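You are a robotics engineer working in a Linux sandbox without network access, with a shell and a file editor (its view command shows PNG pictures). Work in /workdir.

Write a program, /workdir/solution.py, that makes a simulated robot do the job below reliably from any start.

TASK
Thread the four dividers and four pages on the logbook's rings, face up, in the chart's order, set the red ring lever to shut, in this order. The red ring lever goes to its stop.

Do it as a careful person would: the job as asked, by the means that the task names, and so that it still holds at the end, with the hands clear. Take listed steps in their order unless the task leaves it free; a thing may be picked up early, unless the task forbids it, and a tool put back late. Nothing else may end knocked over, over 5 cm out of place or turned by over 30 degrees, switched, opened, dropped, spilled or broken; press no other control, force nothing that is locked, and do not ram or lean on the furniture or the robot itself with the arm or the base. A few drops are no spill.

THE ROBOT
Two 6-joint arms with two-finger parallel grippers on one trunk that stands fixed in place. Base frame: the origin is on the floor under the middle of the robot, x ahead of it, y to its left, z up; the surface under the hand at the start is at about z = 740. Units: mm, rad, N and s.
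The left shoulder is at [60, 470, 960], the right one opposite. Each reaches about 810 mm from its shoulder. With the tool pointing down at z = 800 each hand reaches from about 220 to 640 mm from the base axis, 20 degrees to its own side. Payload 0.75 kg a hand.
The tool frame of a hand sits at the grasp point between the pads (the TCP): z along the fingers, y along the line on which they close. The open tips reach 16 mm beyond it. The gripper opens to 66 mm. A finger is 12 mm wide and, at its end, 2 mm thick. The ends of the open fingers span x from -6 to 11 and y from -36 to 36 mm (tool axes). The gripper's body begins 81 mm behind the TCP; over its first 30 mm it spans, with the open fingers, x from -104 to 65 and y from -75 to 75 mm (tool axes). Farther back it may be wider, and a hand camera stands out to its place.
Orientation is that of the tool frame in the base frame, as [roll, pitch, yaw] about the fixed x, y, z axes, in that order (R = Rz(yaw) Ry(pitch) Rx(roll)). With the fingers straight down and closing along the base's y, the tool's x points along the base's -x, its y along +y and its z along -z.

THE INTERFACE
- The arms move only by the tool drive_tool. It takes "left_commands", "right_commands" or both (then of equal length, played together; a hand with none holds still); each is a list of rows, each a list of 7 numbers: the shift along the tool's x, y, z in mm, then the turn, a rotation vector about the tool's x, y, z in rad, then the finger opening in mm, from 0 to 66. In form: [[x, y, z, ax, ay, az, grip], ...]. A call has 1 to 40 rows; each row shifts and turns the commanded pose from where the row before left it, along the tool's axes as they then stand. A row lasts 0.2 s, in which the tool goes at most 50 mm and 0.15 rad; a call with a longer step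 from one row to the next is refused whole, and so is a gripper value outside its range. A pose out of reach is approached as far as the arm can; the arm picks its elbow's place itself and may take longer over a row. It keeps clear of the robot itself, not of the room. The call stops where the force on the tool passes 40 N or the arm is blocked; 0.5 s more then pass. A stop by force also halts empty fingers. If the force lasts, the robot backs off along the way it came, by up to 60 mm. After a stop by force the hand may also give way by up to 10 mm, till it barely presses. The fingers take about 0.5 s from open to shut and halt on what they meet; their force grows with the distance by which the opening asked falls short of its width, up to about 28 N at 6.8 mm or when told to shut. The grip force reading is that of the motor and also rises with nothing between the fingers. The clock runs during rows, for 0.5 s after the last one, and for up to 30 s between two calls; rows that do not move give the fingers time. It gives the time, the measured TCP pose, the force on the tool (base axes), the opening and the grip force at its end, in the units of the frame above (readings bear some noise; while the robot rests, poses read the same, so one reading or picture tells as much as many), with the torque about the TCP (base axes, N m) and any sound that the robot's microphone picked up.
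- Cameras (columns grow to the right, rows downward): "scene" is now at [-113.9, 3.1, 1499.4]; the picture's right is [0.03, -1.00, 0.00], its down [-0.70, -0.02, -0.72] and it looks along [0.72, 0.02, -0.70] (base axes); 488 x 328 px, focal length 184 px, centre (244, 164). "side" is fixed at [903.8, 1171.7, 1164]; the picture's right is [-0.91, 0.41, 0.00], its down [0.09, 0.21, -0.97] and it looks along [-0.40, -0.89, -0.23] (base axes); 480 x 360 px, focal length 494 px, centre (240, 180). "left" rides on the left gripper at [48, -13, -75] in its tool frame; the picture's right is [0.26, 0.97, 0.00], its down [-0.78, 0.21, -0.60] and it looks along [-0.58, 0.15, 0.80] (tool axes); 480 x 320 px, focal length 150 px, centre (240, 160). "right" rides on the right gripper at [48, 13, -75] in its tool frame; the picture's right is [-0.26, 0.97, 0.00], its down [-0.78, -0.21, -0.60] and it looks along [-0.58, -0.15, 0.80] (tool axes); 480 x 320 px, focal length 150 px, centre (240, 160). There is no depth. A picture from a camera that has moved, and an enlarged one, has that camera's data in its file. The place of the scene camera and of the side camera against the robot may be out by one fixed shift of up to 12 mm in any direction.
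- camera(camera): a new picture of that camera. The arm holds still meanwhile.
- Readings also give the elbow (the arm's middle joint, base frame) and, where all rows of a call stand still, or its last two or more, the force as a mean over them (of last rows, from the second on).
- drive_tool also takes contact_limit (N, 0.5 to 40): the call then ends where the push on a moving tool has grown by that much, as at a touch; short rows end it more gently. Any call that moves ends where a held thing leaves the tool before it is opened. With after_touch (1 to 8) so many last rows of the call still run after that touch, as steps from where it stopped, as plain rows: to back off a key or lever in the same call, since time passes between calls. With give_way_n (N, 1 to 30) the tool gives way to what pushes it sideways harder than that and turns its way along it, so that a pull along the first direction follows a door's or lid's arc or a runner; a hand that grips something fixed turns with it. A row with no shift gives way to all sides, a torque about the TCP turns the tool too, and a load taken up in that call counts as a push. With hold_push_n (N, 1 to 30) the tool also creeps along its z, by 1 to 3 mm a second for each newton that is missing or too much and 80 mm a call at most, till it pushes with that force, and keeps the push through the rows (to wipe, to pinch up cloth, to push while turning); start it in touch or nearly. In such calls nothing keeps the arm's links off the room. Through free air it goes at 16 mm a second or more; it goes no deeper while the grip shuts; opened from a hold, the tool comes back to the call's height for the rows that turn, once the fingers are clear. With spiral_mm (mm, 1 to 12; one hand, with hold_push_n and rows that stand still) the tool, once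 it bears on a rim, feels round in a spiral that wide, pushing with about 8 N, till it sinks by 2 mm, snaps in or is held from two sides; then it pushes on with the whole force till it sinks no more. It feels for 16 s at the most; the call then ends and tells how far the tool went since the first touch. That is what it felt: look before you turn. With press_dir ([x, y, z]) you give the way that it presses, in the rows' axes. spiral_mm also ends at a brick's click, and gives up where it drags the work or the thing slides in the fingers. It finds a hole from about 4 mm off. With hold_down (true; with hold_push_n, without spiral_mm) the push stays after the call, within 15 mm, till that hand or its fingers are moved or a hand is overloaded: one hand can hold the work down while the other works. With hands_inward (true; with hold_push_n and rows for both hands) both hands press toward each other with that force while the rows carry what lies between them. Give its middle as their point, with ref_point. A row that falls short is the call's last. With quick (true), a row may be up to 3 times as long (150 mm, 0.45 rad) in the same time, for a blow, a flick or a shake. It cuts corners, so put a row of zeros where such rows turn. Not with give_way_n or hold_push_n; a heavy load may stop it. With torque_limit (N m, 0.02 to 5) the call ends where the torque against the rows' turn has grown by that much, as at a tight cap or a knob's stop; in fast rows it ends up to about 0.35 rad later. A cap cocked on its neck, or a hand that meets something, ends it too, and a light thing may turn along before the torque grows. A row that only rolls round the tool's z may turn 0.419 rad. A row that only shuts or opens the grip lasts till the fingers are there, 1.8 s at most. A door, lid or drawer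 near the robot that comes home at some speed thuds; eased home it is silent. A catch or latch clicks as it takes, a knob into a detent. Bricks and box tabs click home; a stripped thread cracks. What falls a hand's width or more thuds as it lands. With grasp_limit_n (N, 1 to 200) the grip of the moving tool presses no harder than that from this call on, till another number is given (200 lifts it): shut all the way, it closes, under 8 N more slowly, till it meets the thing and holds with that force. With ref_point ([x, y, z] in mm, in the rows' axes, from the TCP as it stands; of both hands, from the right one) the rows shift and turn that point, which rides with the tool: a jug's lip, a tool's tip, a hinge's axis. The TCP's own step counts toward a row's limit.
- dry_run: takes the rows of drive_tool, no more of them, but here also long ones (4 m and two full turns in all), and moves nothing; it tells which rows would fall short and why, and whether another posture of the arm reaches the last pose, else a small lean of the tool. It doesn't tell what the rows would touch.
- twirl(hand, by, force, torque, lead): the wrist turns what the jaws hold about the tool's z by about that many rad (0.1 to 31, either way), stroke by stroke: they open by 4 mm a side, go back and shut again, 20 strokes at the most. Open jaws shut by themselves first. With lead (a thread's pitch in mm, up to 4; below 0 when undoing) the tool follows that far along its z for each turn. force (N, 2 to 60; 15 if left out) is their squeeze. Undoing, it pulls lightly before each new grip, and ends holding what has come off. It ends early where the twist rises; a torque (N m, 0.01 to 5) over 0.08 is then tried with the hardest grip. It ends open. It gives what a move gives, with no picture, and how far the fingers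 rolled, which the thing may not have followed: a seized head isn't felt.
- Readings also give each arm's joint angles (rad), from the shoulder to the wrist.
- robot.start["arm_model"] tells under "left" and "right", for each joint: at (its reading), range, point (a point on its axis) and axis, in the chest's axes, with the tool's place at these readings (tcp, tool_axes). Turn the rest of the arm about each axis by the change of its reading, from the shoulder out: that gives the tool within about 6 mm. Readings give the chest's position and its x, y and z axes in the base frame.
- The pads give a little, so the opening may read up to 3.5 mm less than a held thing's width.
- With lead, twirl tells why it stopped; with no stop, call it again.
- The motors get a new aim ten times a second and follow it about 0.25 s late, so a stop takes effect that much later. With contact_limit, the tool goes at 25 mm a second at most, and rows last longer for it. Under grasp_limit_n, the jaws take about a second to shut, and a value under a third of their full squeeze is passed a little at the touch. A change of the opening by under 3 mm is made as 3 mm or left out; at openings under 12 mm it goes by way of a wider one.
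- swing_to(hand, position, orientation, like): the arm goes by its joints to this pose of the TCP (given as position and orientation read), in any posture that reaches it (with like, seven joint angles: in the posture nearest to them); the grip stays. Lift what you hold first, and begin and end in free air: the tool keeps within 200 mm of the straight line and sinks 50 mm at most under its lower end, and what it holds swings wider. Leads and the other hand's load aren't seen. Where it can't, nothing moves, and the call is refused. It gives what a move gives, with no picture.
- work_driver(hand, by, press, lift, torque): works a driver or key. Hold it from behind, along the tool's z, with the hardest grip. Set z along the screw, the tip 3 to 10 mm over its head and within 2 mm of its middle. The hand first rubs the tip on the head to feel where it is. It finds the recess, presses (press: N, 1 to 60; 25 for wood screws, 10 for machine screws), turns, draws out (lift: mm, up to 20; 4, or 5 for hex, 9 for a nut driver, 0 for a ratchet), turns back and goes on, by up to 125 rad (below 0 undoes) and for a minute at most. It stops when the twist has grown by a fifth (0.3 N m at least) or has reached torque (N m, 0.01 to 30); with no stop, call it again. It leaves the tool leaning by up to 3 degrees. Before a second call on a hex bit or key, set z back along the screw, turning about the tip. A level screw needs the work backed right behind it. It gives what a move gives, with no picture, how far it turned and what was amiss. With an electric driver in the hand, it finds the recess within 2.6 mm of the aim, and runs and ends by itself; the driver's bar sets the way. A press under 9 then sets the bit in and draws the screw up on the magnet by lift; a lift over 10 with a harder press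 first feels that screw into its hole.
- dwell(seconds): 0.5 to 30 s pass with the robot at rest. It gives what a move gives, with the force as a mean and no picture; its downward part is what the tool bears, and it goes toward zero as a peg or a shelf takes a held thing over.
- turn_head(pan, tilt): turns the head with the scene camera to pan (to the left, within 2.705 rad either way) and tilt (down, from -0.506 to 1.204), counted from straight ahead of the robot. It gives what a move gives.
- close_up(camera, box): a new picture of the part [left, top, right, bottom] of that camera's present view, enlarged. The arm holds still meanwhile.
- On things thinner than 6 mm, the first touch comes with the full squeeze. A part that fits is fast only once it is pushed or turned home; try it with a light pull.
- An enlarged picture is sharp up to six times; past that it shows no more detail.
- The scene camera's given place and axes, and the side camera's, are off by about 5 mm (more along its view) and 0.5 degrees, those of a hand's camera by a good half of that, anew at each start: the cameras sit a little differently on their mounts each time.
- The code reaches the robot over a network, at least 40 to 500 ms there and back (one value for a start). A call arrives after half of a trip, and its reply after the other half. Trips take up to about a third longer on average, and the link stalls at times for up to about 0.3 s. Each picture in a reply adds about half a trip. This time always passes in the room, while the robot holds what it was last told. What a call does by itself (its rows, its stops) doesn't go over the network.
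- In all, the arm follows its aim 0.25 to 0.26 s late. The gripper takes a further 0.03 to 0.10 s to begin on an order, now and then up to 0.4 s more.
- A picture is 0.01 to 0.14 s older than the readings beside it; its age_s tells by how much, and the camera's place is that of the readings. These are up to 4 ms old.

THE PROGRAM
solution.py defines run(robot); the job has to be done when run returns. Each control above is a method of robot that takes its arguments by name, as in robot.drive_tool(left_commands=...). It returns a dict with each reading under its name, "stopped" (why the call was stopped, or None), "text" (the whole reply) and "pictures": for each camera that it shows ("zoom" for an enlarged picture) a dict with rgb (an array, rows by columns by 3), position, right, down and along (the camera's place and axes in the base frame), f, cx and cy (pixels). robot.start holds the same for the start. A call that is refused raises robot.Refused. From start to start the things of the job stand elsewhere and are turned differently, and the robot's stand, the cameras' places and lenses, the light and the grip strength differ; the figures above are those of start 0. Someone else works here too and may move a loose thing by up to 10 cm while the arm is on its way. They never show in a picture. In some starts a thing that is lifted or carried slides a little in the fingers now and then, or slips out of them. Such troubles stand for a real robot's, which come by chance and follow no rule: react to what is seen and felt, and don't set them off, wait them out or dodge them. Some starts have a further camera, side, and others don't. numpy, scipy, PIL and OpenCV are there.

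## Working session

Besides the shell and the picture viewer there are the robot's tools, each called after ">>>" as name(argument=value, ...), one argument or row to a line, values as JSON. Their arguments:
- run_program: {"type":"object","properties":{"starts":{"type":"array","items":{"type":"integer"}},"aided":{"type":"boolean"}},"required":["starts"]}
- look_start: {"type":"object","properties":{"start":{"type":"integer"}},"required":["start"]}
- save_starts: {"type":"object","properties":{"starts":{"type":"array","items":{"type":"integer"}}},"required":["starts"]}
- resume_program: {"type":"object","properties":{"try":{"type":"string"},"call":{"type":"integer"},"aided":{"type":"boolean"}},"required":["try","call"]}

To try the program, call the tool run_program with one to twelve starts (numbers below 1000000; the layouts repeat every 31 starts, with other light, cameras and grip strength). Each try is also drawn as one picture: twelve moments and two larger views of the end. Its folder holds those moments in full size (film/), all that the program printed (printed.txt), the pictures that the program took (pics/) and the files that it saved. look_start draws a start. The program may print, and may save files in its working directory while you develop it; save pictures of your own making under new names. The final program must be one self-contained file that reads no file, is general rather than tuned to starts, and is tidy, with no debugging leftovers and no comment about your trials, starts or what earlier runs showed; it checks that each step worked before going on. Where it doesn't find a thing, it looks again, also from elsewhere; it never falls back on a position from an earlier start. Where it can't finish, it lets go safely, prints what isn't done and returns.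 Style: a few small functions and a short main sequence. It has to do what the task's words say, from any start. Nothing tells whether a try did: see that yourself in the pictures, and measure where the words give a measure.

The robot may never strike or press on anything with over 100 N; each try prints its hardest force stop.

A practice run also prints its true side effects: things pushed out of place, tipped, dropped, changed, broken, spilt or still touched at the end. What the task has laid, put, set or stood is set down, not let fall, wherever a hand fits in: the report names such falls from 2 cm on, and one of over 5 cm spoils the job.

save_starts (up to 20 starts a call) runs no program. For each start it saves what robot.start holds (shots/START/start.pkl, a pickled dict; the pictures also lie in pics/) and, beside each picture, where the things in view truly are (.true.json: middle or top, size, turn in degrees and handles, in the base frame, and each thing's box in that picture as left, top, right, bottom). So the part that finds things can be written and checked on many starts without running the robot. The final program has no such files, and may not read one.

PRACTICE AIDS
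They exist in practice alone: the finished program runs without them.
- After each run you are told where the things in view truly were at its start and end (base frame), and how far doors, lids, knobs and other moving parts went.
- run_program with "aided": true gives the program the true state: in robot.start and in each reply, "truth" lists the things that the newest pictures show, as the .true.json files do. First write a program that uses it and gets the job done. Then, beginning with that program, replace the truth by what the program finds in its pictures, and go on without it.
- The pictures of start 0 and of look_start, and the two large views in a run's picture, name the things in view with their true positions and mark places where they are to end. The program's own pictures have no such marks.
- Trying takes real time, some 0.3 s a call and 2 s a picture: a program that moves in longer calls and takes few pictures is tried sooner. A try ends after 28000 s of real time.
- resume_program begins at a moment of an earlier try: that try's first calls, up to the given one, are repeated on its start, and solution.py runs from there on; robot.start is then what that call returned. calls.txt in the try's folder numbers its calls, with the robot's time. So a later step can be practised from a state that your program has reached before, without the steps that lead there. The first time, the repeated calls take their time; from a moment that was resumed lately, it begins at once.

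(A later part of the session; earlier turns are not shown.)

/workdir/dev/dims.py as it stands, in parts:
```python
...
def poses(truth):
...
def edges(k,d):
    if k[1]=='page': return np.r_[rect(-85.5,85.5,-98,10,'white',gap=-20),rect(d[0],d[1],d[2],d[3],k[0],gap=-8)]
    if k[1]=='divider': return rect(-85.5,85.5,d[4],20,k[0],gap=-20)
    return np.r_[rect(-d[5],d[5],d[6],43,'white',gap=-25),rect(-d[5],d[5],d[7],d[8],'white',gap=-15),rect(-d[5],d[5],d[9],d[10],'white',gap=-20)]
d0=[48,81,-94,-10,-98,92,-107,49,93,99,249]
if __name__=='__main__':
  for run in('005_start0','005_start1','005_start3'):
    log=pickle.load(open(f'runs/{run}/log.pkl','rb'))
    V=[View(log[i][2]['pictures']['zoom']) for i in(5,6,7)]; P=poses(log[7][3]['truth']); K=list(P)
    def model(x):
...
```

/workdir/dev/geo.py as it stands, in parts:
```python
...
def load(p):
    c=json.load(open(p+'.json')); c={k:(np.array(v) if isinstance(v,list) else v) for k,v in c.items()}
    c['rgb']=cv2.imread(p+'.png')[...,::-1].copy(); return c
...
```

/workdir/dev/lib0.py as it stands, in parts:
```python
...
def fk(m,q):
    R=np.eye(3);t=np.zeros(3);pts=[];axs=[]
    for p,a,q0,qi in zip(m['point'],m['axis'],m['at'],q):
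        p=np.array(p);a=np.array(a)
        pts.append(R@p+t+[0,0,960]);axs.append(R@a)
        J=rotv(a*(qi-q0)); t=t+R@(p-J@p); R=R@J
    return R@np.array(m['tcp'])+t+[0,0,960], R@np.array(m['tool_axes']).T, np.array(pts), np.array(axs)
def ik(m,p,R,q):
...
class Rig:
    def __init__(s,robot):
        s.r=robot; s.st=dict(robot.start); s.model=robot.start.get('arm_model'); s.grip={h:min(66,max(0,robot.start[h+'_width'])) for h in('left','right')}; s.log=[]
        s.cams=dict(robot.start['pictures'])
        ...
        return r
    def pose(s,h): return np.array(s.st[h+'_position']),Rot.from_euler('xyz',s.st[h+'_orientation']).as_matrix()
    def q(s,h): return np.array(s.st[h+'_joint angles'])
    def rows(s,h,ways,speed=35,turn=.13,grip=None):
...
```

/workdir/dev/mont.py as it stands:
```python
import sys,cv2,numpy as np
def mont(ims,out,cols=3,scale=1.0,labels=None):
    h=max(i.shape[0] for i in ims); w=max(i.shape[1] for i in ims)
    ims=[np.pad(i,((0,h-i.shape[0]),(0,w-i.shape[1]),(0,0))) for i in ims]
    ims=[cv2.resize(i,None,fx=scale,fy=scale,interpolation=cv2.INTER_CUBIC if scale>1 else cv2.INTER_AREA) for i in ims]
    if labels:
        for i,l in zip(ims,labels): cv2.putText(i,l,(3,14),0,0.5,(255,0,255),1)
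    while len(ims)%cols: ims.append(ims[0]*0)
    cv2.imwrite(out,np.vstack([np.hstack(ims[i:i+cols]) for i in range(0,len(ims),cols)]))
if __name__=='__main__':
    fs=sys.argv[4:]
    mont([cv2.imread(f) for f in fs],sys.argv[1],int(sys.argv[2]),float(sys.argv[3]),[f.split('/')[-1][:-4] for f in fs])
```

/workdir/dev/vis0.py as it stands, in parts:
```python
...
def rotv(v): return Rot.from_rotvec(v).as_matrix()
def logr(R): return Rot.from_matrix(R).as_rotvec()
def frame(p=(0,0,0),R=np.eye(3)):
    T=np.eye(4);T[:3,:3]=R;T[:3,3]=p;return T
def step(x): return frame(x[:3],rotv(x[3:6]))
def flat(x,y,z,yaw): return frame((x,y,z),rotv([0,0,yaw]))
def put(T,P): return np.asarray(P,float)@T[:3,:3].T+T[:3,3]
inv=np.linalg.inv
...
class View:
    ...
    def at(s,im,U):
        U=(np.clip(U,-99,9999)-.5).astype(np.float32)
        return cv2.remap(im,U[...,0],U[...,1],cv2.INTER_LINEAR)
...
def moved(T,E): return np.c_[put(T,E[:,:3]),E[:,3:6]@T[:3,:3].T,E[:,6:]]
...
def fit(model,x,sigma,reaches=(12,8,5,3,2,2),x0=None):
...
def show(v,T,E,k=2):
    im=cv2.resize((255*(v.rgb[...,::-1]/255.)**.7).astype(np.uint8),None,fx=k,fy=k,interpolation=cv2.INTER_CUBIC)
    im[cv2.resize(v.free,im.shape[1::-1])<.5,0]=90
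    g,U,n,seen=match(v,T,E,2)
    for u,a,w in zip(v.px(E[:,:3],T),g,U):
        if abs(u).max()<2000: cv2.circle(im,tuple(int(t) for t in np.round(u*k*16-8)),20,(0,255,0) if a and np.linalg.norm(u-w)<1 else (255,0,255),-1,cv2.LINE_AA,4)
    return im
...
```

View /tmp/a.png

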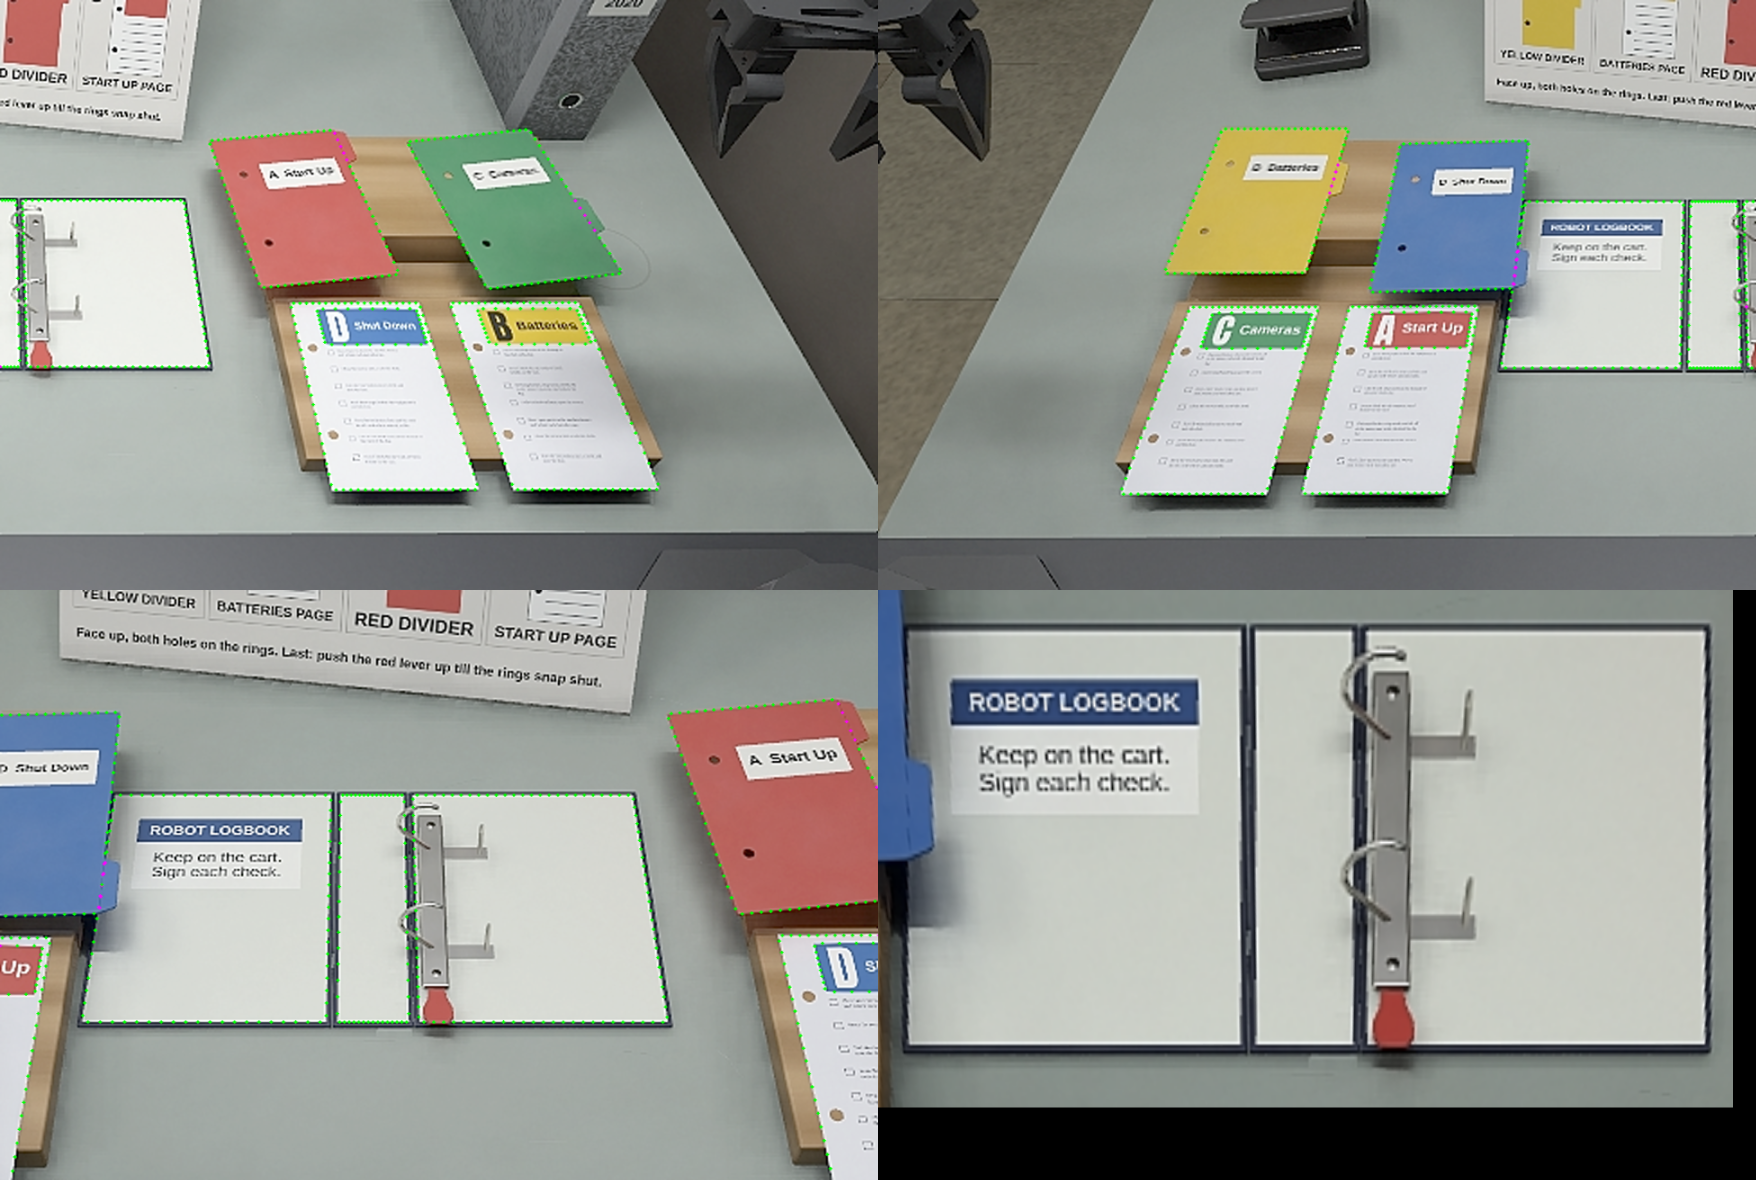

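```bash
cd /workdir; cat > dev/handfit.py <<'E'
import sys,pickle; sys.path.insert(0,'dev')
from vis0 import *
from dims import poses,edges
from lib0 import fk,ik
from mont import mont
D=[44,79.5,-94,-11,-98,92,-107.3,49,92.4,99,247]
def mask_fingers(v):
    dark=(v.soft.max(2)<75).astype(np.uint8)
    dark=cv2.morphologyEx(dark,cv2.MORPH_OPEN,np.ones((7,7),np.uint8))
    v.free=1-cv2.dilate(dark,np.ones((9,9),np.uint8)).astype(np.float32)
def coarse(v,E,pivot,span=.18,n=13):
    g=np.linspace(-span,span,n); W=np.stack(np.meshgrid(g,g,g),-1).reshape(-1,3); W=W[np.linalg.norm(W,axis=1)<=span*1.1]
    R=rotv(W); Rc=R@v.T[:3,:3]; pc=pivot+R@(v.T[:3,3]-pivot)
    def px(P):
        Q=(P[None]-pc[:,None])@Rc; return v.c+v.f*Q[...,:2]/np.maximum(Q[...,2:],1)
    U=px(E[:,:3]);t=px(E[:,:3]+E[:,3:6])-U;L=np.linalg.norm(t,axis=-1,keepdims=True)+1e-9;n=t[...,::-1]*[-1,1]/L
    a,b=U-3*n,U+3*n
    s=np.clip(((v.at(v.soft,a)-v.at(v.soft,b))*E[:,6:]).sum(-1),-40,40)*v.at(v.free,a)*v.at(v.free,b)*np.minimum(L[...,0],1)
    k=np.argsort(-s.sum(1))[:3]; return [frame(pc[i],Rc[i]) for i in k]
if __name__=='__main__':
  out={}
  for run in sys.argv[1:]:
    log=pickle.load(open(f'runs/{run}/log.pkl','rb')); M=log[0][3]['arm_model']
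    P=poses(log[7][3]['truth']); E=np.concatenate([moved(flat(*P[k]),edges(k,D)) for k in P]); ims=[];rows=[]
    for i,l in enumerate(log):
        if l[0]!='camera' or l[1]['camera']=='scene': continue
        h=l[1]['camera'];v=View(l[2]['pictures'][h]);mask_fingers(v);st=l[3]
        T=frame(st[h+'_position'],Rot.from_euler('xyz',st[h+'_orientation']).as_matrix())
        best=None
        for T0 in coarse(v,E[::2],put(T,[0,0,-200])):
            x,info=fit(lambda x:[(v,T0@step(x),E)],np.zeros(6),[15]*3+[.1]*3,(10,8,5,3,2,2))
            if best is None or info['inl']>best[1]['inl']: best=(T0@step(x),info)
        Tc,info=best; Tt=Tc@inv(v.T)@T
        q=ik(M[h],T[:3,3],T[:3,:3],st[h+'_joint angles'])[0]; q2=ik(M[h],Tt[:3,3],Tt[:3,:3],q)[0]
        print(i+1,h[0],np.delete(q,2),'dq',np.degrees(np.delete(q2-q,2)).round(1),(Tt-T)[:3,3].round(1),info['inl'],info['seen'],info['sd'][:3].round(1))
        rows.append((h,T,q,v.T,Tc,info)); ims.append(show(v,Tc,E,1))
    out[run]=(M,rows); mont(ims[:16],f'/tmp/{run}.png',4)
  pickle.dump(out,open('/tmp/hf.pkl','wb'))
E
time python3 dev/handfit.py 005_start0 005_start1 005_start3
```

```text
11 r [0.29 0.08 1.92 0.06 1.3  0.27] dq [ 1.4 -0.4 -0.1 -1.9  0.3  5.5] [-1.   1.3  2.5] 283 295 [0.8 1.  0.4]
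13 r [ 0.39  0.08  1.92 -0.1   1.28 -0.61] dq [ 0.8 -0.6  0.1 -1.6  0.3  4.6] [-0.7 -1.1  3.5] 467 484 [0.7 0.6 0.3]
15 r [0.18 0.25 1.82 0.23 1.35 0.61] dq [ 1.1 -0.3 -0.3 -1.7  0.3  5.2] [-0.2  0.7  2.2] 303 319 [0.5 0.6 0.3]
17 r [-0.64 -0.05  2.63  0.83  1.12 -0.97] dq [ 0.1 -1.   0.5 -1.5  0.3  4.2] [-6.1  1.2  0.4] 448 527 [0.5 0.5 0.5]
19 r [-0.23 -0.05  2.78  1.31  0.97 -1.09] dq [ 0.2 -1.2  0.5 -1.9 -0.1  4.5] [-7.   0.4 -0.1] 510 611 [0.6 0.5 0.4]
21 r [-0.22  0.01  2.7   1.16  1.03 -1.08] dq [ 0.2 -1.1  0.6 -1.7 -0.1  4.5] [-6.9 -0.1  0. ] 526 613 [0.6 0.4 0.4]
23 r [-0.22 -0.02  2.78  1.32  0.97 -1.09] dq [ 0.2 -1.1  0.5 -1.8 -0.2  4.5] [-7.   0.5 -0.1] 492 589 [0.6 0.5 0.4]
25 r [-0.2  -0.09  2.87  1.51  0.89 -1.1 ] dq [ 0.4 -1.3  0.6 -1.8 -0.3  4.7] [-7.   1.4 -0.3] 406 463 [0.5 0.5 0.4]
27 r [-0.22 -0.05  2.79  1.32  0.95 -1.09] dq [ 0.1 -1.1  0.5 -2.  -0.1  4.6] [-6.9  0.2 -0.1] 506 585 [0.6 0.5 0.4]
29 r [-0.11  0.26  2.18  1.21  1.   -0.71] dq [ 0.4 -0.8  0.5 -1.7 -0.3  4.4] [-5.5  0.8 -0.1] 312 360 [0.6 0.4 0.3]
31 r [ 0.02  0.12  2.43  1.78  0.6  -0.79] dq [ 0.8 -1.   0.5 -1.7 -0.9  4.7] [-5.6  3.3  0.6] 168 212 [0.7 0.5 0.3]
33 r [ 0.43  0.31  2.03  1.33  0.71 -0.44] dq [ 0.5 -0.6  0.8 -1.1 -0.7  3.5] [-5.6 -1.1 -2.1] 350 377 [0.7 0.6 0.4]
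35 r [ 0.76  0.77  0.89  0.    1.48 -0.29] dq [ 0.8 -0.9  1.5 -2.  -1.   4.5] [-1.9 -0.9  1. ] 255 262 [1.6 1.2 0.4]
37 r [0.73 0.94 0.57 0.12 1.76 0.73] dq [ 0.9 -0.6  0.9 -2.  -0.7  4.5] [-1.5  1.4  0.1] 338 356 [0.5 0.9 0.4]
42 r [0.76 0.83 0.94 0.   1.4  0.76] dq [ 0.8 -0.5  0.9 -1.9 -0.7  4.5] [-1.2  0.4  0.7] 201 211 [0.5 0.9 0.4]
44 r [ 0.76  0.83  0.94 -0.    1.4   0.76] dq [ 0.8 -0.4  0.6 -1.9 -0.5  4.5] [-1.   0.6  0.5] 195 212 [0.5 0.8 0.4]
46 r [ 0.77  0.84  0.94 -0.    1.4   0.76] dq [ 0.9 -0.4  0.7 -1.9 -0.6  4.5] [-1.4  0.9  0.6] 204 222 [0.5 0.8 0.4]
48 r [ 0.76  0.83  0.94 -0.    1.4   0.76] dq [ 1.  -0.6  1.  -2.1 -0.8  4.6] [-1.8  0.8  0.6] 230 243 [0.5 0.6 0.3]
53 l [0.43 0.13 1.84 0.08 1.32 0.4 ] dq [-1.3 -1.   0.8  3.2 -0.3 -3.8] [-2.9 -1.7  3.7] 356 366 [0.5 0.9 0.3]
55 l [ 0.51  0.14  1.84 -0.08  1.32 -0.5 ] dq [-1.7 -1.   0.8  3.4 -0.1 -4.1] [-3.9  0.8  2.1] 518 551 [0.6 0.5 0.2]
57 l [0.31 0.28 1.77 0.28 1.33 0.72] dq [-1.3 -0.4 -0.1  3.1  0.4 -3.6] [ 1.7 -2.4  6.3] 359 391 [0.4 0.5 0.2]
59 l [-0.39 -0.13  2.7   0.99  1.01 -0.87] dq [-2.6  0.  -0.2  2.5  1.2 -4. ] [9.2 5.8 6.3] 526 618 [0.6 0.6 0.4]
61 l [ 0.1  -0.06  2.79  1.61  0.84 -1.06] dq [-3.  -0.8  0.2  1.1  1.  -2.7] [10.2  8.3  6.3] 568 705 [0.6 0.5 0.3]
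63 l [ 0.06  0.01  2.72  1.4   0.93 -1.05] dq [-2.9 -0.4  0.   1.6  1.2 -3.3] [11.   7.1  6.1] 512 648 [0.7 0.6 0.5]
65 l [ 0.1  -0.03  2.79  1.61  0.85 -1.08] dq [-3.  -0.8  0.2  1.1  1.  -2.8] [10.4  8.5  6.1] 518 657 [0.7 0.6 0.4]
67 l [ 0.19 -0.1   2.87  1.89  0.75 -1.12] dq [-2.8 -0.8  0.3  1.2  0.8 -2.8] [9.6 9.  5. ] 417 511 [0.6 0.6 0.3]
69 l [ 0.1  -0.05  2.81  1.62  0.84 -1.08] dq [-3.1 -0.7  0.2  1.1  1.1 -2.9] [10.4  8.5  5.9] 522 668 [0.7 0.6 0.4]
71 l [ 0.06  0.26  2.18  1.32  0.9  -0.68] dq [-1.9 -0.4  0.3  3.1  0.8 -3.9] [8.7 8.7 7.9] 313 387 [0.7 0.4 0.4]
73 l [ 0.21  0.14  2.41  1.99  0.51 -0.84] dq [-1.6 -0.8  0.7  3.4  0.5 -3.7] [ 5.9 11.3  6. ] 172 226 [0.9 0.5 0.3]
75 l [ 0.67  0.46  1.78  1.3   0.56 -0.19] dq [-1.2 -1.1  1.6  5.  -0.2 -5.3] [6.6 7.4 7.1] 299 324 [0.9 0.9 0.4]
11 r [0.37 0.28 1.63 0.07 1.39 0.35] dq [ 2.6 -0.8  0.9 -5.2 -2.   1.7] [ 2.   0.6 -0.3] 273 287 [0.6 0.9 0.4]
13 r [ 0.45  0.28  1.64 -0.09  1.37 -0.56] dq [ 2.6 -0.3  0.3 -4.9 -1.2  1.6] [3.4 3.4 2.3] 499 536 [0.6 0.5 0.3]
15 r [0.28 0.42 1.54 0.25 1.43 0.72] dq [ 2.4 -0.7  0.9 -5.3 -2.1  1.6] [-0.  -1.1 -4.1] 258 275 [0.7 0.7 0.3]
17 r [-0.31  0.    2.55  1.03  0.98 -0.83] dq [ 1.5 -0.6  1.  -4.4 -1.7 -0.4] [-14.4   0.2  -9.1] 439 525 [0.5 0.5 0.5]
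19 r [ 0.06  0.05  2.62  1.52  0.86 -0.99] dq [ 2.2 -0.2  0.8 -3.4 -1.8 -0.8] [-17.1   3.8  -9.7] 482 548 [0.6 0.5 0.5]
21 r [ 0.05  0.11  2.54  1.33  0.94 -0.97] dq [ 2.2 -0.3  0.8 -3.8 -1.9 -0.4] [-16.7   1.7  -9.9] 498 568 [0.6 0.4 0.5]
23 r [ 0.06  0.08  2.62  1.52  0.86 -0.98] dq [ 2.2 -0.1  0.8 -3.4 -1.8 -0.9] [-17.2   3.4  -9.6] 441 504 [0.5 0.5 0.4]
25 r [ 0.12  0.03  2.71  1.77  0.76 -1.04] dq [ 2.4 -0.2  0.9 -2.8 -1.7 -1.3] [-17.7   5.5  -8.6] 423 484 [0.5 0.6 0.4]
27 r [ 0.07  0.05  2.63  1.52  0.85 -0.99] dq [ 2.2 -0.2  0.8 -3.5 -1.8 -0.9] [-17.1   3.4  -9.5] 462 532 [0.6 0.5 0.5]
29 r [ 0.04  0.37  1.98  1.23  0.93 -0.57] dq [ 2.  -0.7  1.3 -4.  -2.2 -0.7] [-13.9   5.3 -10.9] 341 376 [0.5 0.5 0.4]
31 r [ 0.17  0.25  2.23  1.81  0.5  -0.68] dq [ 2.4 -0.8  1.3 -1.9 -2.  -2.5] [-14.7  10.2  -6.4] 171 199 [0.7 0.5 0.4]
33 r [ 0.5   0.34  1.98  1.35  0.65 -0.4 ] dq [ 2.3 -0.3  1.1 -3.  -2.5 -1.4] [-14.    4.5 -10.3] 423 487 [0.7 0.5 0.2]
35 r [ 0.81  0.94  0.57 -0.    1.63 -0.24] dq [ 2.4 -0.5  1.3 -5.2 -2.2  1.3] [-1.4  7.3 -0.7] 288 303 [1.1 0.9 0.2]
40 r [0.81 0.94 0.67 0.   1.53 0.8 ] dq [ 2.1 -0.5  1.4 -5.  -2.5  1. ] [ 0.6  5.7 -1.1] 228 240 [0.4 1.1 0.6]
42 r [ 0.81  0.95  0.66 -0.    1.53  0.8 ] dq [ 2.  -0.4  1.1 -5.  -2.3  1. ] [ 0.8  5.8 -1.2] 207 218 [0.4 1.1 0.6]
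44 r [ 0.81  0.95  0.66 -0.    1.53  0.8 ] dq [ 2.2 -1.2  2.6 -5.3 -3.3  1.2] [-0.5  5.6 -1. ] 221 234 [0.4 0.9 0.5]
46 r [ 0.81  0.95  0.66 -0.    1.53  0.8 ] dq [ 2.3 -1.3  3.  -5.5 -3.5  1.3] [-0.9  5.6 -1. ] 253 261 [0.4 0.8 0.4]
51 l [0.26 0.23 1.71 0.06 1.38 0.24] dq [-0.4 -0.2  1.1 -0.3 -2.1 -3.3] [ 2.5  3.  -4.7] 311 328 [0.5 0.9 0.4]
53 l [ 0.35  0.23  1.73 -0.1   1.33 -0.66] dq [ 0.4  0.1  0.5 -0.6 -1.8 -2.5] [ 3.  -1.7 -3.6] 531 616 [0.6 0.5 0.2]
55 l [0.17 0.39 1.61 0.23 1.42 0.62] dq [-0.5  0.1  0.8 -0.3 -1.7 -3.5] [ 1.9  4.1 -5.5] 295 333 [0.7 0.7 0.3]
57 l [-0.5   0.06  2.48  0.9   1.09 -0.87] dq [ 0.   1.2 -0.6 -0.3 -1.1 -3.3] [ 2.6  3.7 -5.8] 478 635 [0.6 0.6 0.5]
59 l [-0.16  0.07  2.61  1.33  0.96 -1.  ] dq [-0.4  1.1 -0.6 -0.8 -0.8 -3.1] [ 1.8  3.9 -5.7] 487 641 [0.6 0.6 0.3]
61 l [-0.16  0.13  2.53  1.17  1.04 -1.  ] dq [-0.1  1.3 -0.4 -0.2 -1.2 -3.7] [ 2.3  2.7 -7.1] 430 562 [0.8 0.5 0.6]
63 l [-0.16  0.09  2.61  1.34  0.96 -1.01] dq [-0.3  1.1 -0.5 -0.7 -0.9 -3.3] [ 1.6  3.7 -6. ] 451 595 [0.6 0.6 0.4]
65 l [-0.13  0.04  2.7   1.53  0.87 -1.03] dq [-0.5  1.3 -0.4 -0.5 -0.8 -3.7] [ 0.7  4.  -6.5] 396 514 [0.6 0.6 0.4]
67 l [-0.16  0.07  2.63  1.34  0.95 -1.01] dq [-0.4  1.1 -0.6 -0.9 -0.7 -3.2] [ 1.7  4.  -5.7] 462 617 [0.7 0.6 0.4]
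69 l [-0.1   0.38  1.98  1.17  1.02 -0.61] dq [-0.2  1.1 -0.2  0.2 -0.7 -4.3] [ 2.4  2.8 -7.5] 289 361 [0.6 0.5 0.4]
71 l [ 0.02  0.24  2.25  1.69  0.6  -0.67] dq [-0.6  0.4  0.5  0.6 -0.4 -4.7] [-1.5  5.6 -5.8] 172 221 [0.7 0.5 0.3]
73 l [ 0.61  0.41  1.87  1.36  0.6  -0.3 ] dq [-0.3  0.7 -0.1  0.1 -0.7 -3.9] [ 3.7  2.8 -6.6] 350 395 [0.8 0.6 0.3]
11 r [0.36 0.27 1.64 0.07 1.39 0.35] dq [-0.5 -1.2  1.7  0.9 -2.2 -3. ] [-0.2 -0.5 -0.4] 285 311 [0.5 1.  0.3]
13 r [ 0.45  0.27  1.64 -0.09  1.37 -0.56] dq [-0.6 -0.7  1.   1.2 -2.  -3.1] [ 1.6  1.  -0.7] 516 564 [0.6 0.5 0.3]
15 r [0.27 0.42 1.54 0.25 1.42 0.71] dq [-0.5 -1.3  2.   0.9 -2.3 -3.1] [-0.6 -0.8 -0.2] 252 273 [0.6 0.7 0.3]
17 r [-0.31  0.01  2.55  1.04  0.98 -0.83] dq [-1.1 -0.   0.9  1.1 -1.8 -4.2] [ 1.2 -6.5 -4.3] 379 468 [0.6 0.7 0.6]
19 r [ 0.07  0.06  2.62  1.52  0.85 -0.99] dq [-0.9 -0.   1.1  1.6 -1.5 -4.5] [ 0.8 -7.5 -5.1] 388 490 [0.7 0.7 0.6]
21 r [ 0.04  0.11  2.54  1.33  0.94 -0.97] dq [-1.   0.   1.   1.3 -1.6 -4.2] [ 2.2 -6.6 -4.8] 423 542 [0.7 0.6 0.5]
23 r [ 0.06  0.08  2.62  1.52  0.86 -0.99] dq [-1.1 -0.   1.   1.2 -1.4 -4.1] [ 1.1 -7.8 -4.7] 423 531 [0.7 0.6 0.5]
25 r [ 0.13  0.02  2.71  1.78  0.75 -1.04] dq [-0.9  0.1  1.1  1.9 -1.2 -4.6] [-0.4 -8.2 -5.7] 332 400 [0.6 0.7 0.4]
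27 r [ 0.07  0.05  2.63  1.52  0.84 -0.98] dq [-1.   0.   1.1  1.5 -1.4 -4.4] [ 0.7 -7.6 -5.1] 421 538 [0.7 0.6 0.6]
29 r [ 0.04  0.37  1.97  1.23  0.93 -0.56] dq [-0.7 -0.3  1.2  1.5 -1.6 -4. ] [ 2.4 -7.3 -2.5] 275 331 [0.6 0.5 0.3]
31 r [ 0.17  0.26  2.23  1.82  0.5  -0.69] dq [-0.4 -0.9  1.6  2.5 -1.7 -4.4] [-3.1 -9.5 -2.7] 164 193 [0.7 0.5 0.4]
33 r [ 0.47  0.48  1.74  1.22  0.71 -0.25] dq [-0.5 -0.7  1.9  2.7 -2.  -4.8] [ 3.  -6.8 -1.3] 272 295 [0.7 0.7 0.3]
real	0m21.593s
user	0m20.605s
sys	0m1.714s
```

View /tmp/005_start1.png

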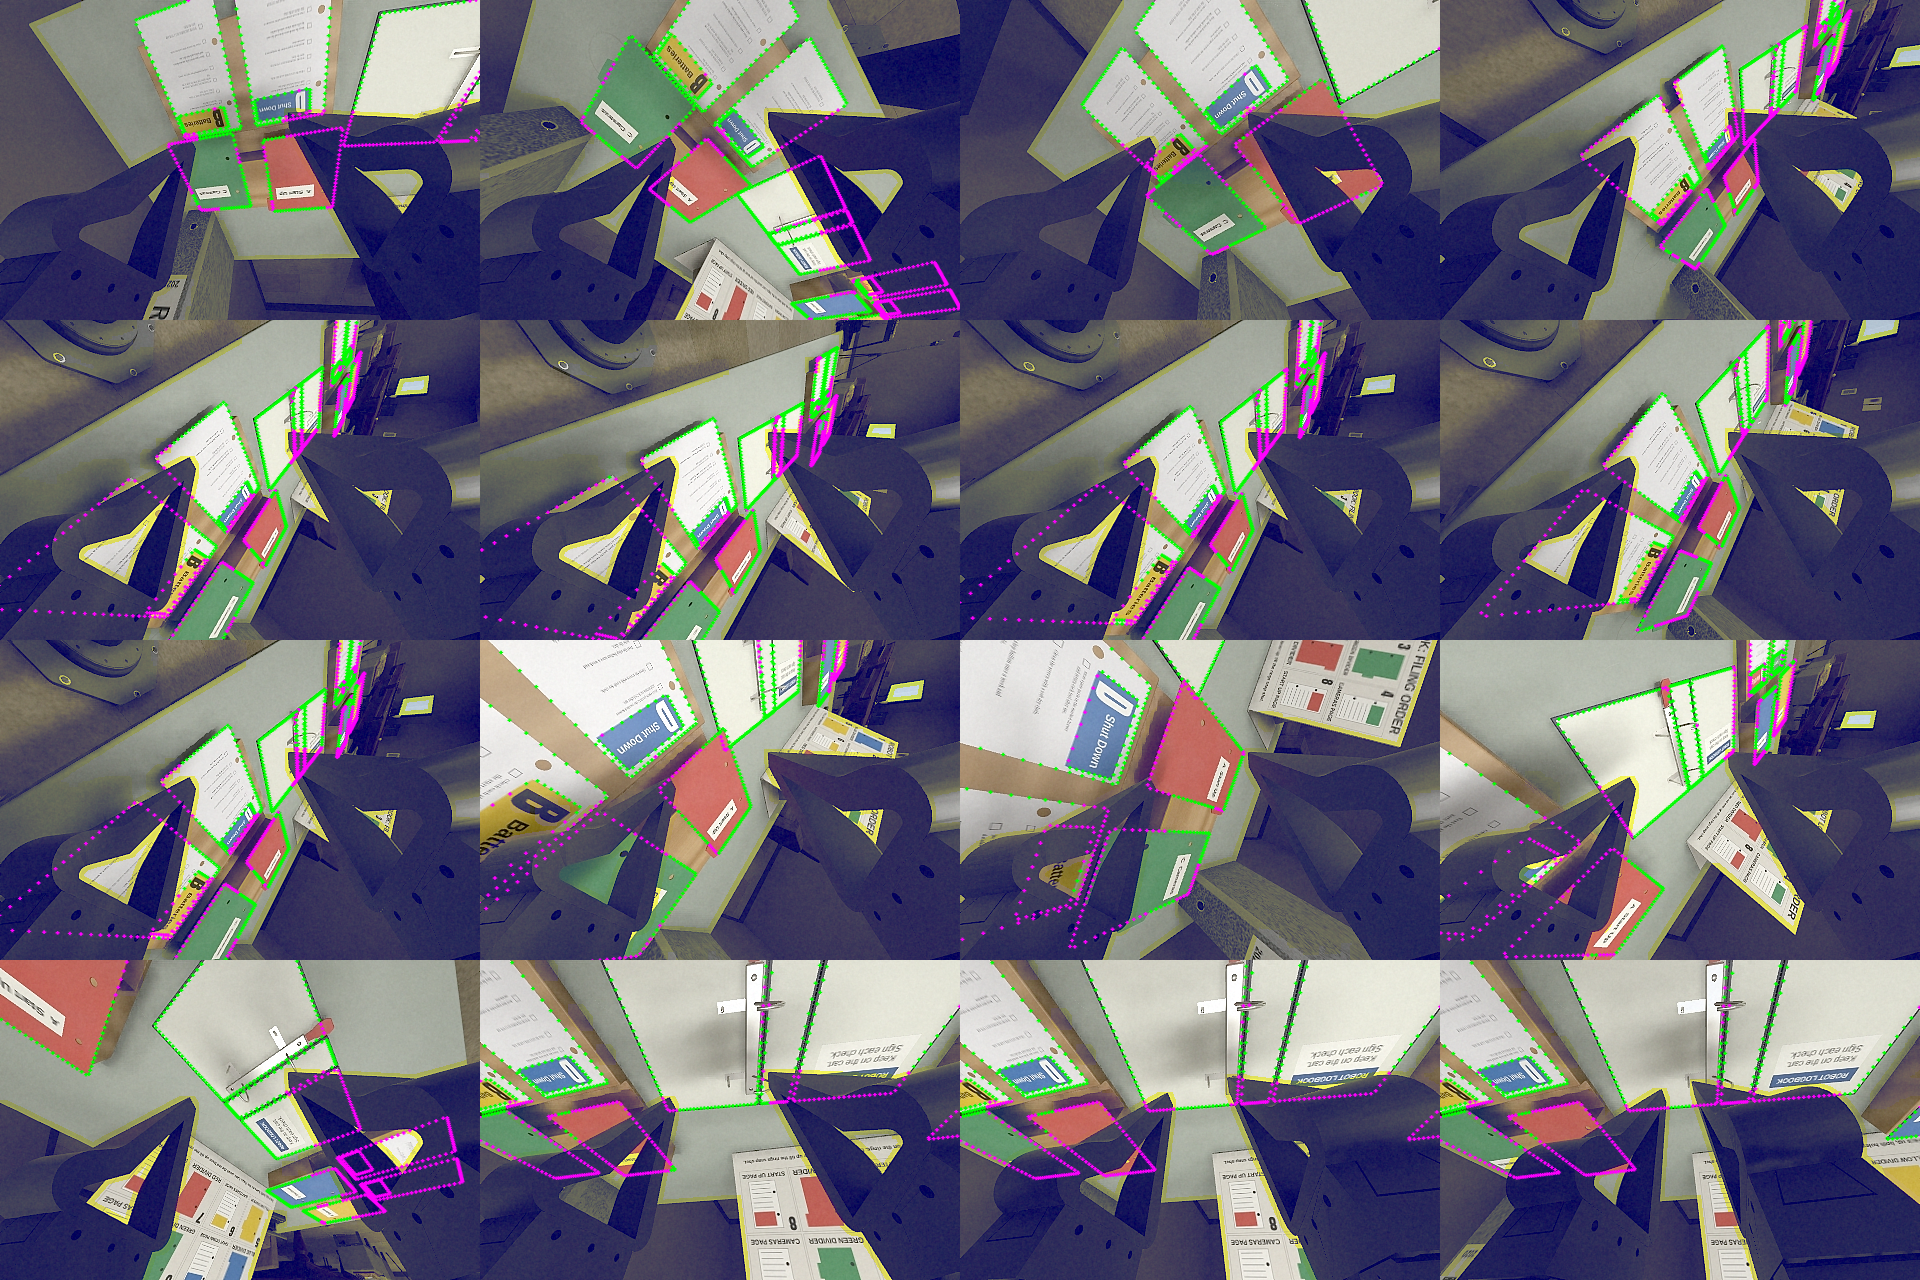

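```bash
cd /workdir; cat > /tmp/t.py <<'E'
import sys,pickle; sys.path.insert(0,'dev')
from vis0 import *
from lib0 import fk,ik,least_squares
out=pickle.load(open('/tmp/hf.pkl','rb'))
def grav(m,q):
    p,R,pts,ax=fk(m,q)
    masses=[(1,.8,(pts[1]+2*pts[3])/3),(3,.32,(pts[3]+pts[4])/2),(4,.41,(pts[4]+pts[5])/2),(5,.12,(pts[5]+pts[6])/2),(6,.6,p+R@[-25,0,-95])]
    return np.array([sum(M*9.81e-3*np.cross(c-pts[j],[0,0,-1])@ax[j] for k,M,c in masses if k>=j) for j in range(7)])
for run,(M,rows) in out.items():
  for h in('right','left'):
    rr=[r for r in rows if r[0]==h]
    if not rr: continue
    for sg in(1e-6,.01):
      def res(x,raw=False):
        o=[]
        for _,T,q,Tv,Tc,info in rr:
            p,R,_,_=fk(M[h],q+np.insert(x[:6],2,0)+grav(M[h],q)*np.insert(x[12:18],2,0))
            C=frame(p,R)@step(x[6:12])@inv(T)@Tv; d=inv(Tc)@C
            o.append(np.r_[d[:3,3],np.degrees(logr(d[:3,:3]))*(1 if raw else 3)])
        return np.array(o) if raw else np.r_[np.ravel(o)/.7,x/np.r_[[.05]*6,[2.5]*3,[.005]*3,[sg]*6]]
      x=least_squares(res,np.zeros(18),x_scale=np.r_[[.05]*6,[2.5]*3,[.005]*3,[sg]*6]).x
      print(run,h,np.degrees(x[:6]).round(1),x[6:9].round(1),np.degrees(x[9:12]).round(1),np.degrees(x[12:]).round(2),'rms',np.sqrt((res(x,1)**2).mean(0)))
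    print(np.array([(inv(r[1])@r[3])[:3,3] for r in rr]).mean(0))
print(grav(M['right'],[0,.1,0,2.6,1.3,.9,-1]))
E
python3 /tmp/t.py
```

```text
005_start0 right [ 0.5  0.2 -0.  -1.6 -0.1  4.1] [ 1.8  1.2 -2.7] [ 0.1 -0.5  0. ] [ 0.  0.  0. -0.  0. -0.] rms [0.96 0.56 0.65 0.12 0.19 0.13]
005_start0 right [ 0.6 -0.2  0.1 -1.7 -0.1  4.2] [ 1.4  1.2 -2.5] [-0.  -0.4  0. ] [ 0.    0.04 -0.01 -0.29  0.41 -0.47] rms [0.93 0.52 0.52 0.13 0.19 0.1 ]
[ 48.4   13.01 -73.76]
005_start0 left [-1.3 -0.1  0.   3.2  0.2 -3.6] [ 0.5  0.7 -3.6] [ 0.2 -0.1  0. ] [-0.  0.  0. -0.  0.  0.] rms [0.57 2.05 0.69 0.27 0.11 0.13]
005_start0 left [-1.2  0.6 -1.2  3.  -0.2 -3.5] [ 1.3 -0.1 -4.4] [ 0.5 -0.1  0. ] [-0.   -0.13  0.52 -0.32 -0.41  0.38] rms [0.71 1.27 0.76 0.25 0.13 0.18]
[ 49.16 -13.99 -75.13]
005_start1 right [ 2.2 -0.1  0.4 -5.1 -1.4  0.8] [-0.5  0.3 -0.6] [-0.2 -0.7  0. ] [-0.  0.  0.  0.  0. -0.] rms [1.17 0.77 1.29 0.29 0.36 0.23]
005_start1 right [ 2.4 -1.2  0.5 -5.2 -1.5  1.2] [-1.8 -0.2  0.3] [-0.5 -0.6  0. ] [ 0.    0.1   0.06  0.5   0.94 -0.99] rms [1.   0.75 1.06 0.23 0.26 0.12]
[ 48.34  12.89 -73.69]
005_start1 left [ 0.1 -0.1  0.4 -0.4 -1.1 -3. ] [-3.4  2.7  1.3] [0.1 0.  0. ] [-0.  0.  0.  0.  0. -0.] rms [1.05 1.44 0.64 0.19 0.24 0.14]
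005_start1 left [ 0.2  0.  -0.5 -0.6 -1.4 -2.7] [-3.2  2.1  1.2] [0.4 0.1 0. ] [-0.   -0.05  0.42  0.1  -0.25 -0.12] rms [0.84 0.75 0.78 0.21 0.27 0.12]
[ 49.21 -13.9  -75.14]
005_start3 right [-0.2 -0.6  0.9  1.1 -1.7 -2.9] [-0.1 -3.5 -0.3] [-0.  -0.2 -0. ] [ 0.  0.  0.  0.  0. -0.] rms [0.71 0.91 0.57 0.08 0.11 0.11]
005_start3 right [-0.2 -0.5  0.1  0.9 -1.9 -2.7] [-0.1 -3.  -0.5] [-0.3 -0.2 -0. ] [-0.   -0.05  0.34  0.35  0.1  -0.22] rms [0.56 0.48 0.39 0.09 0.12 0.06]
[ 48.69  12.48 -74.16]
[ 0.    3.4   0.    1.67 -0.21 -0.38  0.11]
```

```bash
cd /workdir; cat > /tmp/t.py <<'E'
import sys,pickle; sys.path.insert(0,'dev')
from vis0 import *
from mont import mont
log=pickle.load(open('runs/005_start0/log.pkl','rb'))
ims=[]
for i in(42,46):
    c=log[i-1][2]['pictures']['right']; im=(255*(c['rgb'][100:300,40:480,::-1]/255.)**.45).astype(np.uint8)
    im=cv2.resize(im,None,fx=4,fy=4,interpolation=cv2.INTER_CUBIC); ims.append(im)
mont(ims,'/tmp/a.png',1)
E
python3 /tmp/t.py
```

```text
(no output)
```

View /tmp/a.png

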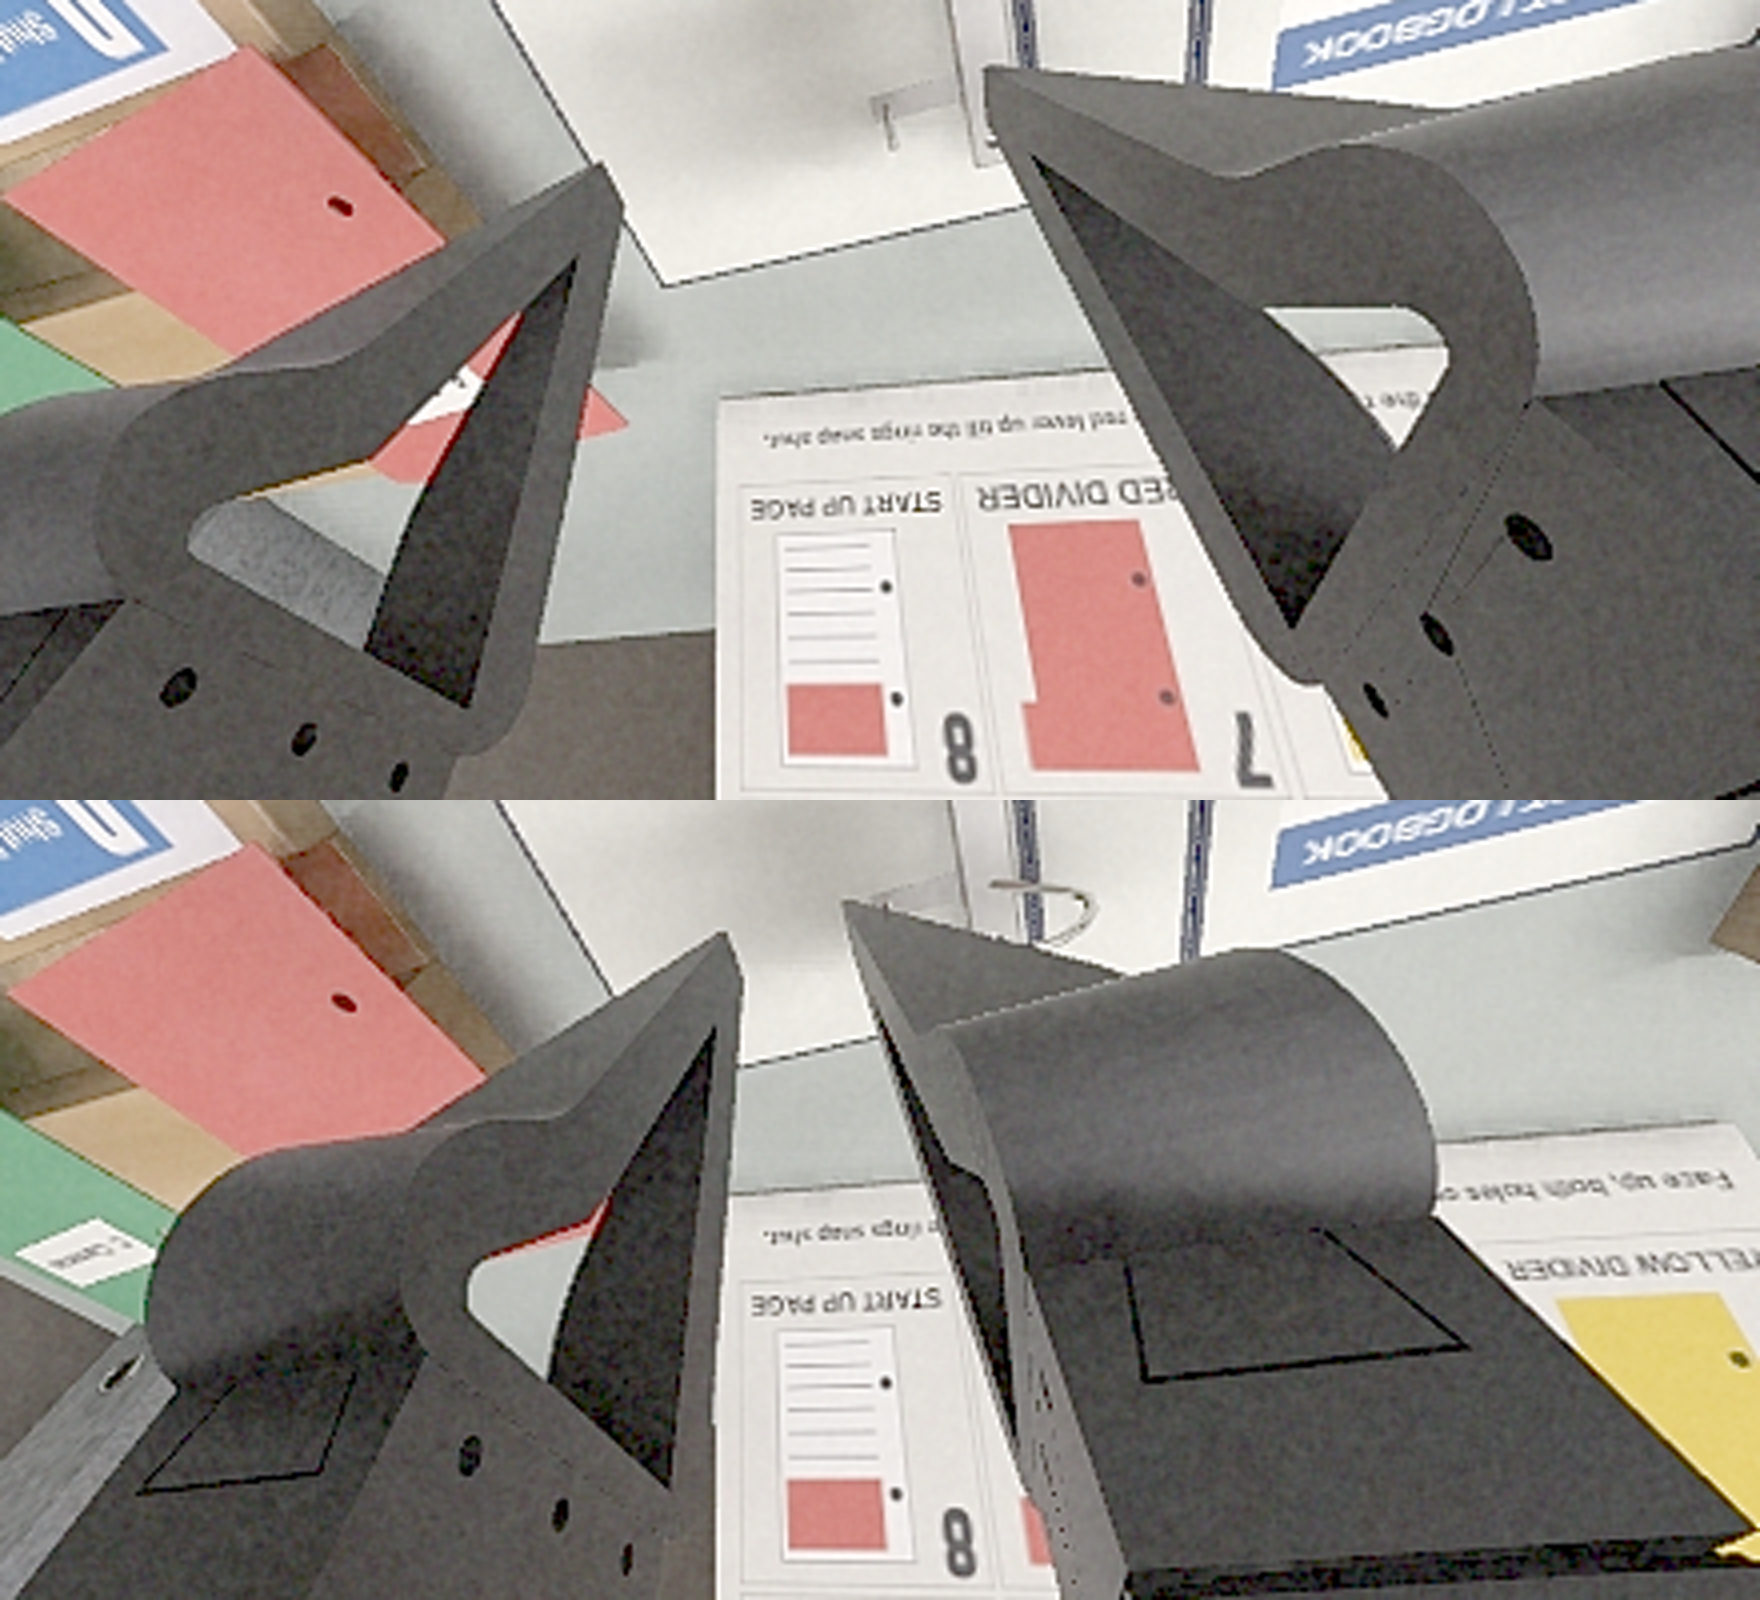

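```bash
cd /workdir; cat > /tmp/t.py <<'E'
import sys,pickle; sys.path.insert(0,'dev')
from vis0 import *
from lib0 import least_squares
log=pickle.load(open('runs/005_start0/log.pkl','rb'))
l=log[41];v=View(l[2]['pictures']['right']);st=l[3];T=frame(st['right_position'],Rot.from_euler('xyz',st['right_orientation']).as_matrix());C=inv(T)@v.T
print(C.round(4).tolist())
def px(u,v_): return np.array([40+u/4,100+(v_%800)/4])
C[:3,3]=0
F={'tipA':[(-33,604,163),(33,986,68),(-10,727,933),(10,843,901)],
'tipB':[(-33,624,205),(33,986,124),(-10,743,980)],
'holetip':[(-33,577,257),(33,1031,153),(-10,717,1022)],
'holebase':[(-33,470,708),(33,1293,630),(-10,670,1488)],
'screw1':[(-33,178,687),(33,1529,537),(-10,469,1455)],
'screw3':[(-33,399,776),(33,1377,700),(-10,627,1558)],
'notch':[(-33,133,600),(33,1533,398),(-10,425,1352),(10,1028,1270)],
'notchout':[(-10,177,1388),(10,1437,1216)],
'elbow':[(-33,340,362),(33,1238,179),(-10,568,1113)]}
for n,o in F.items():
    r=least_squares(lambda x:np.ravel([v.px([x[0],x[3]+w+np.sign(w)*x[1],x[2]],C)-px(a,b) for w,a,b in o]),[-40,0,80,-13]);print(n,r.x,abs(r.fun).max())
E
python3 /tmp/t.py
```

```text
[[-0.2538, -0.777, -0.5761, 48.4291], [0.9673, -0.2034, -0.1518, 13.6975], [0.0008, -0.5958, 0.8032, -74.0874], [0.0, 0.0, 0.0, 1.0]]
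tipA [-41.12   0.15  92.64 -13.5 ] 0.5142677568799741
tipB [-50.69  -0.04  92.55 -14.  ] 0.35928999379211746
holetip [-46.19   1.25  72.91 -13.64] 0.7082941547719486
holebase [-67.09   7.46  21.64 -13.8 ] 0.21944845357694476
screw1 [-37.31   7.93  14.92 -13.76] 0.04589961801758591
screw3 [-61.42   7.9   14.99 -13.84] 0.05691376461714981
notch [-30.64   8.18  18.13 -13.76] 0.8093840727966324
notchout [-165.25  190.48   97.33  -74.28] 0.8355651835560423
elbow [-29.43   5.08  37.32 -13.18] 0.3807472870086883
```

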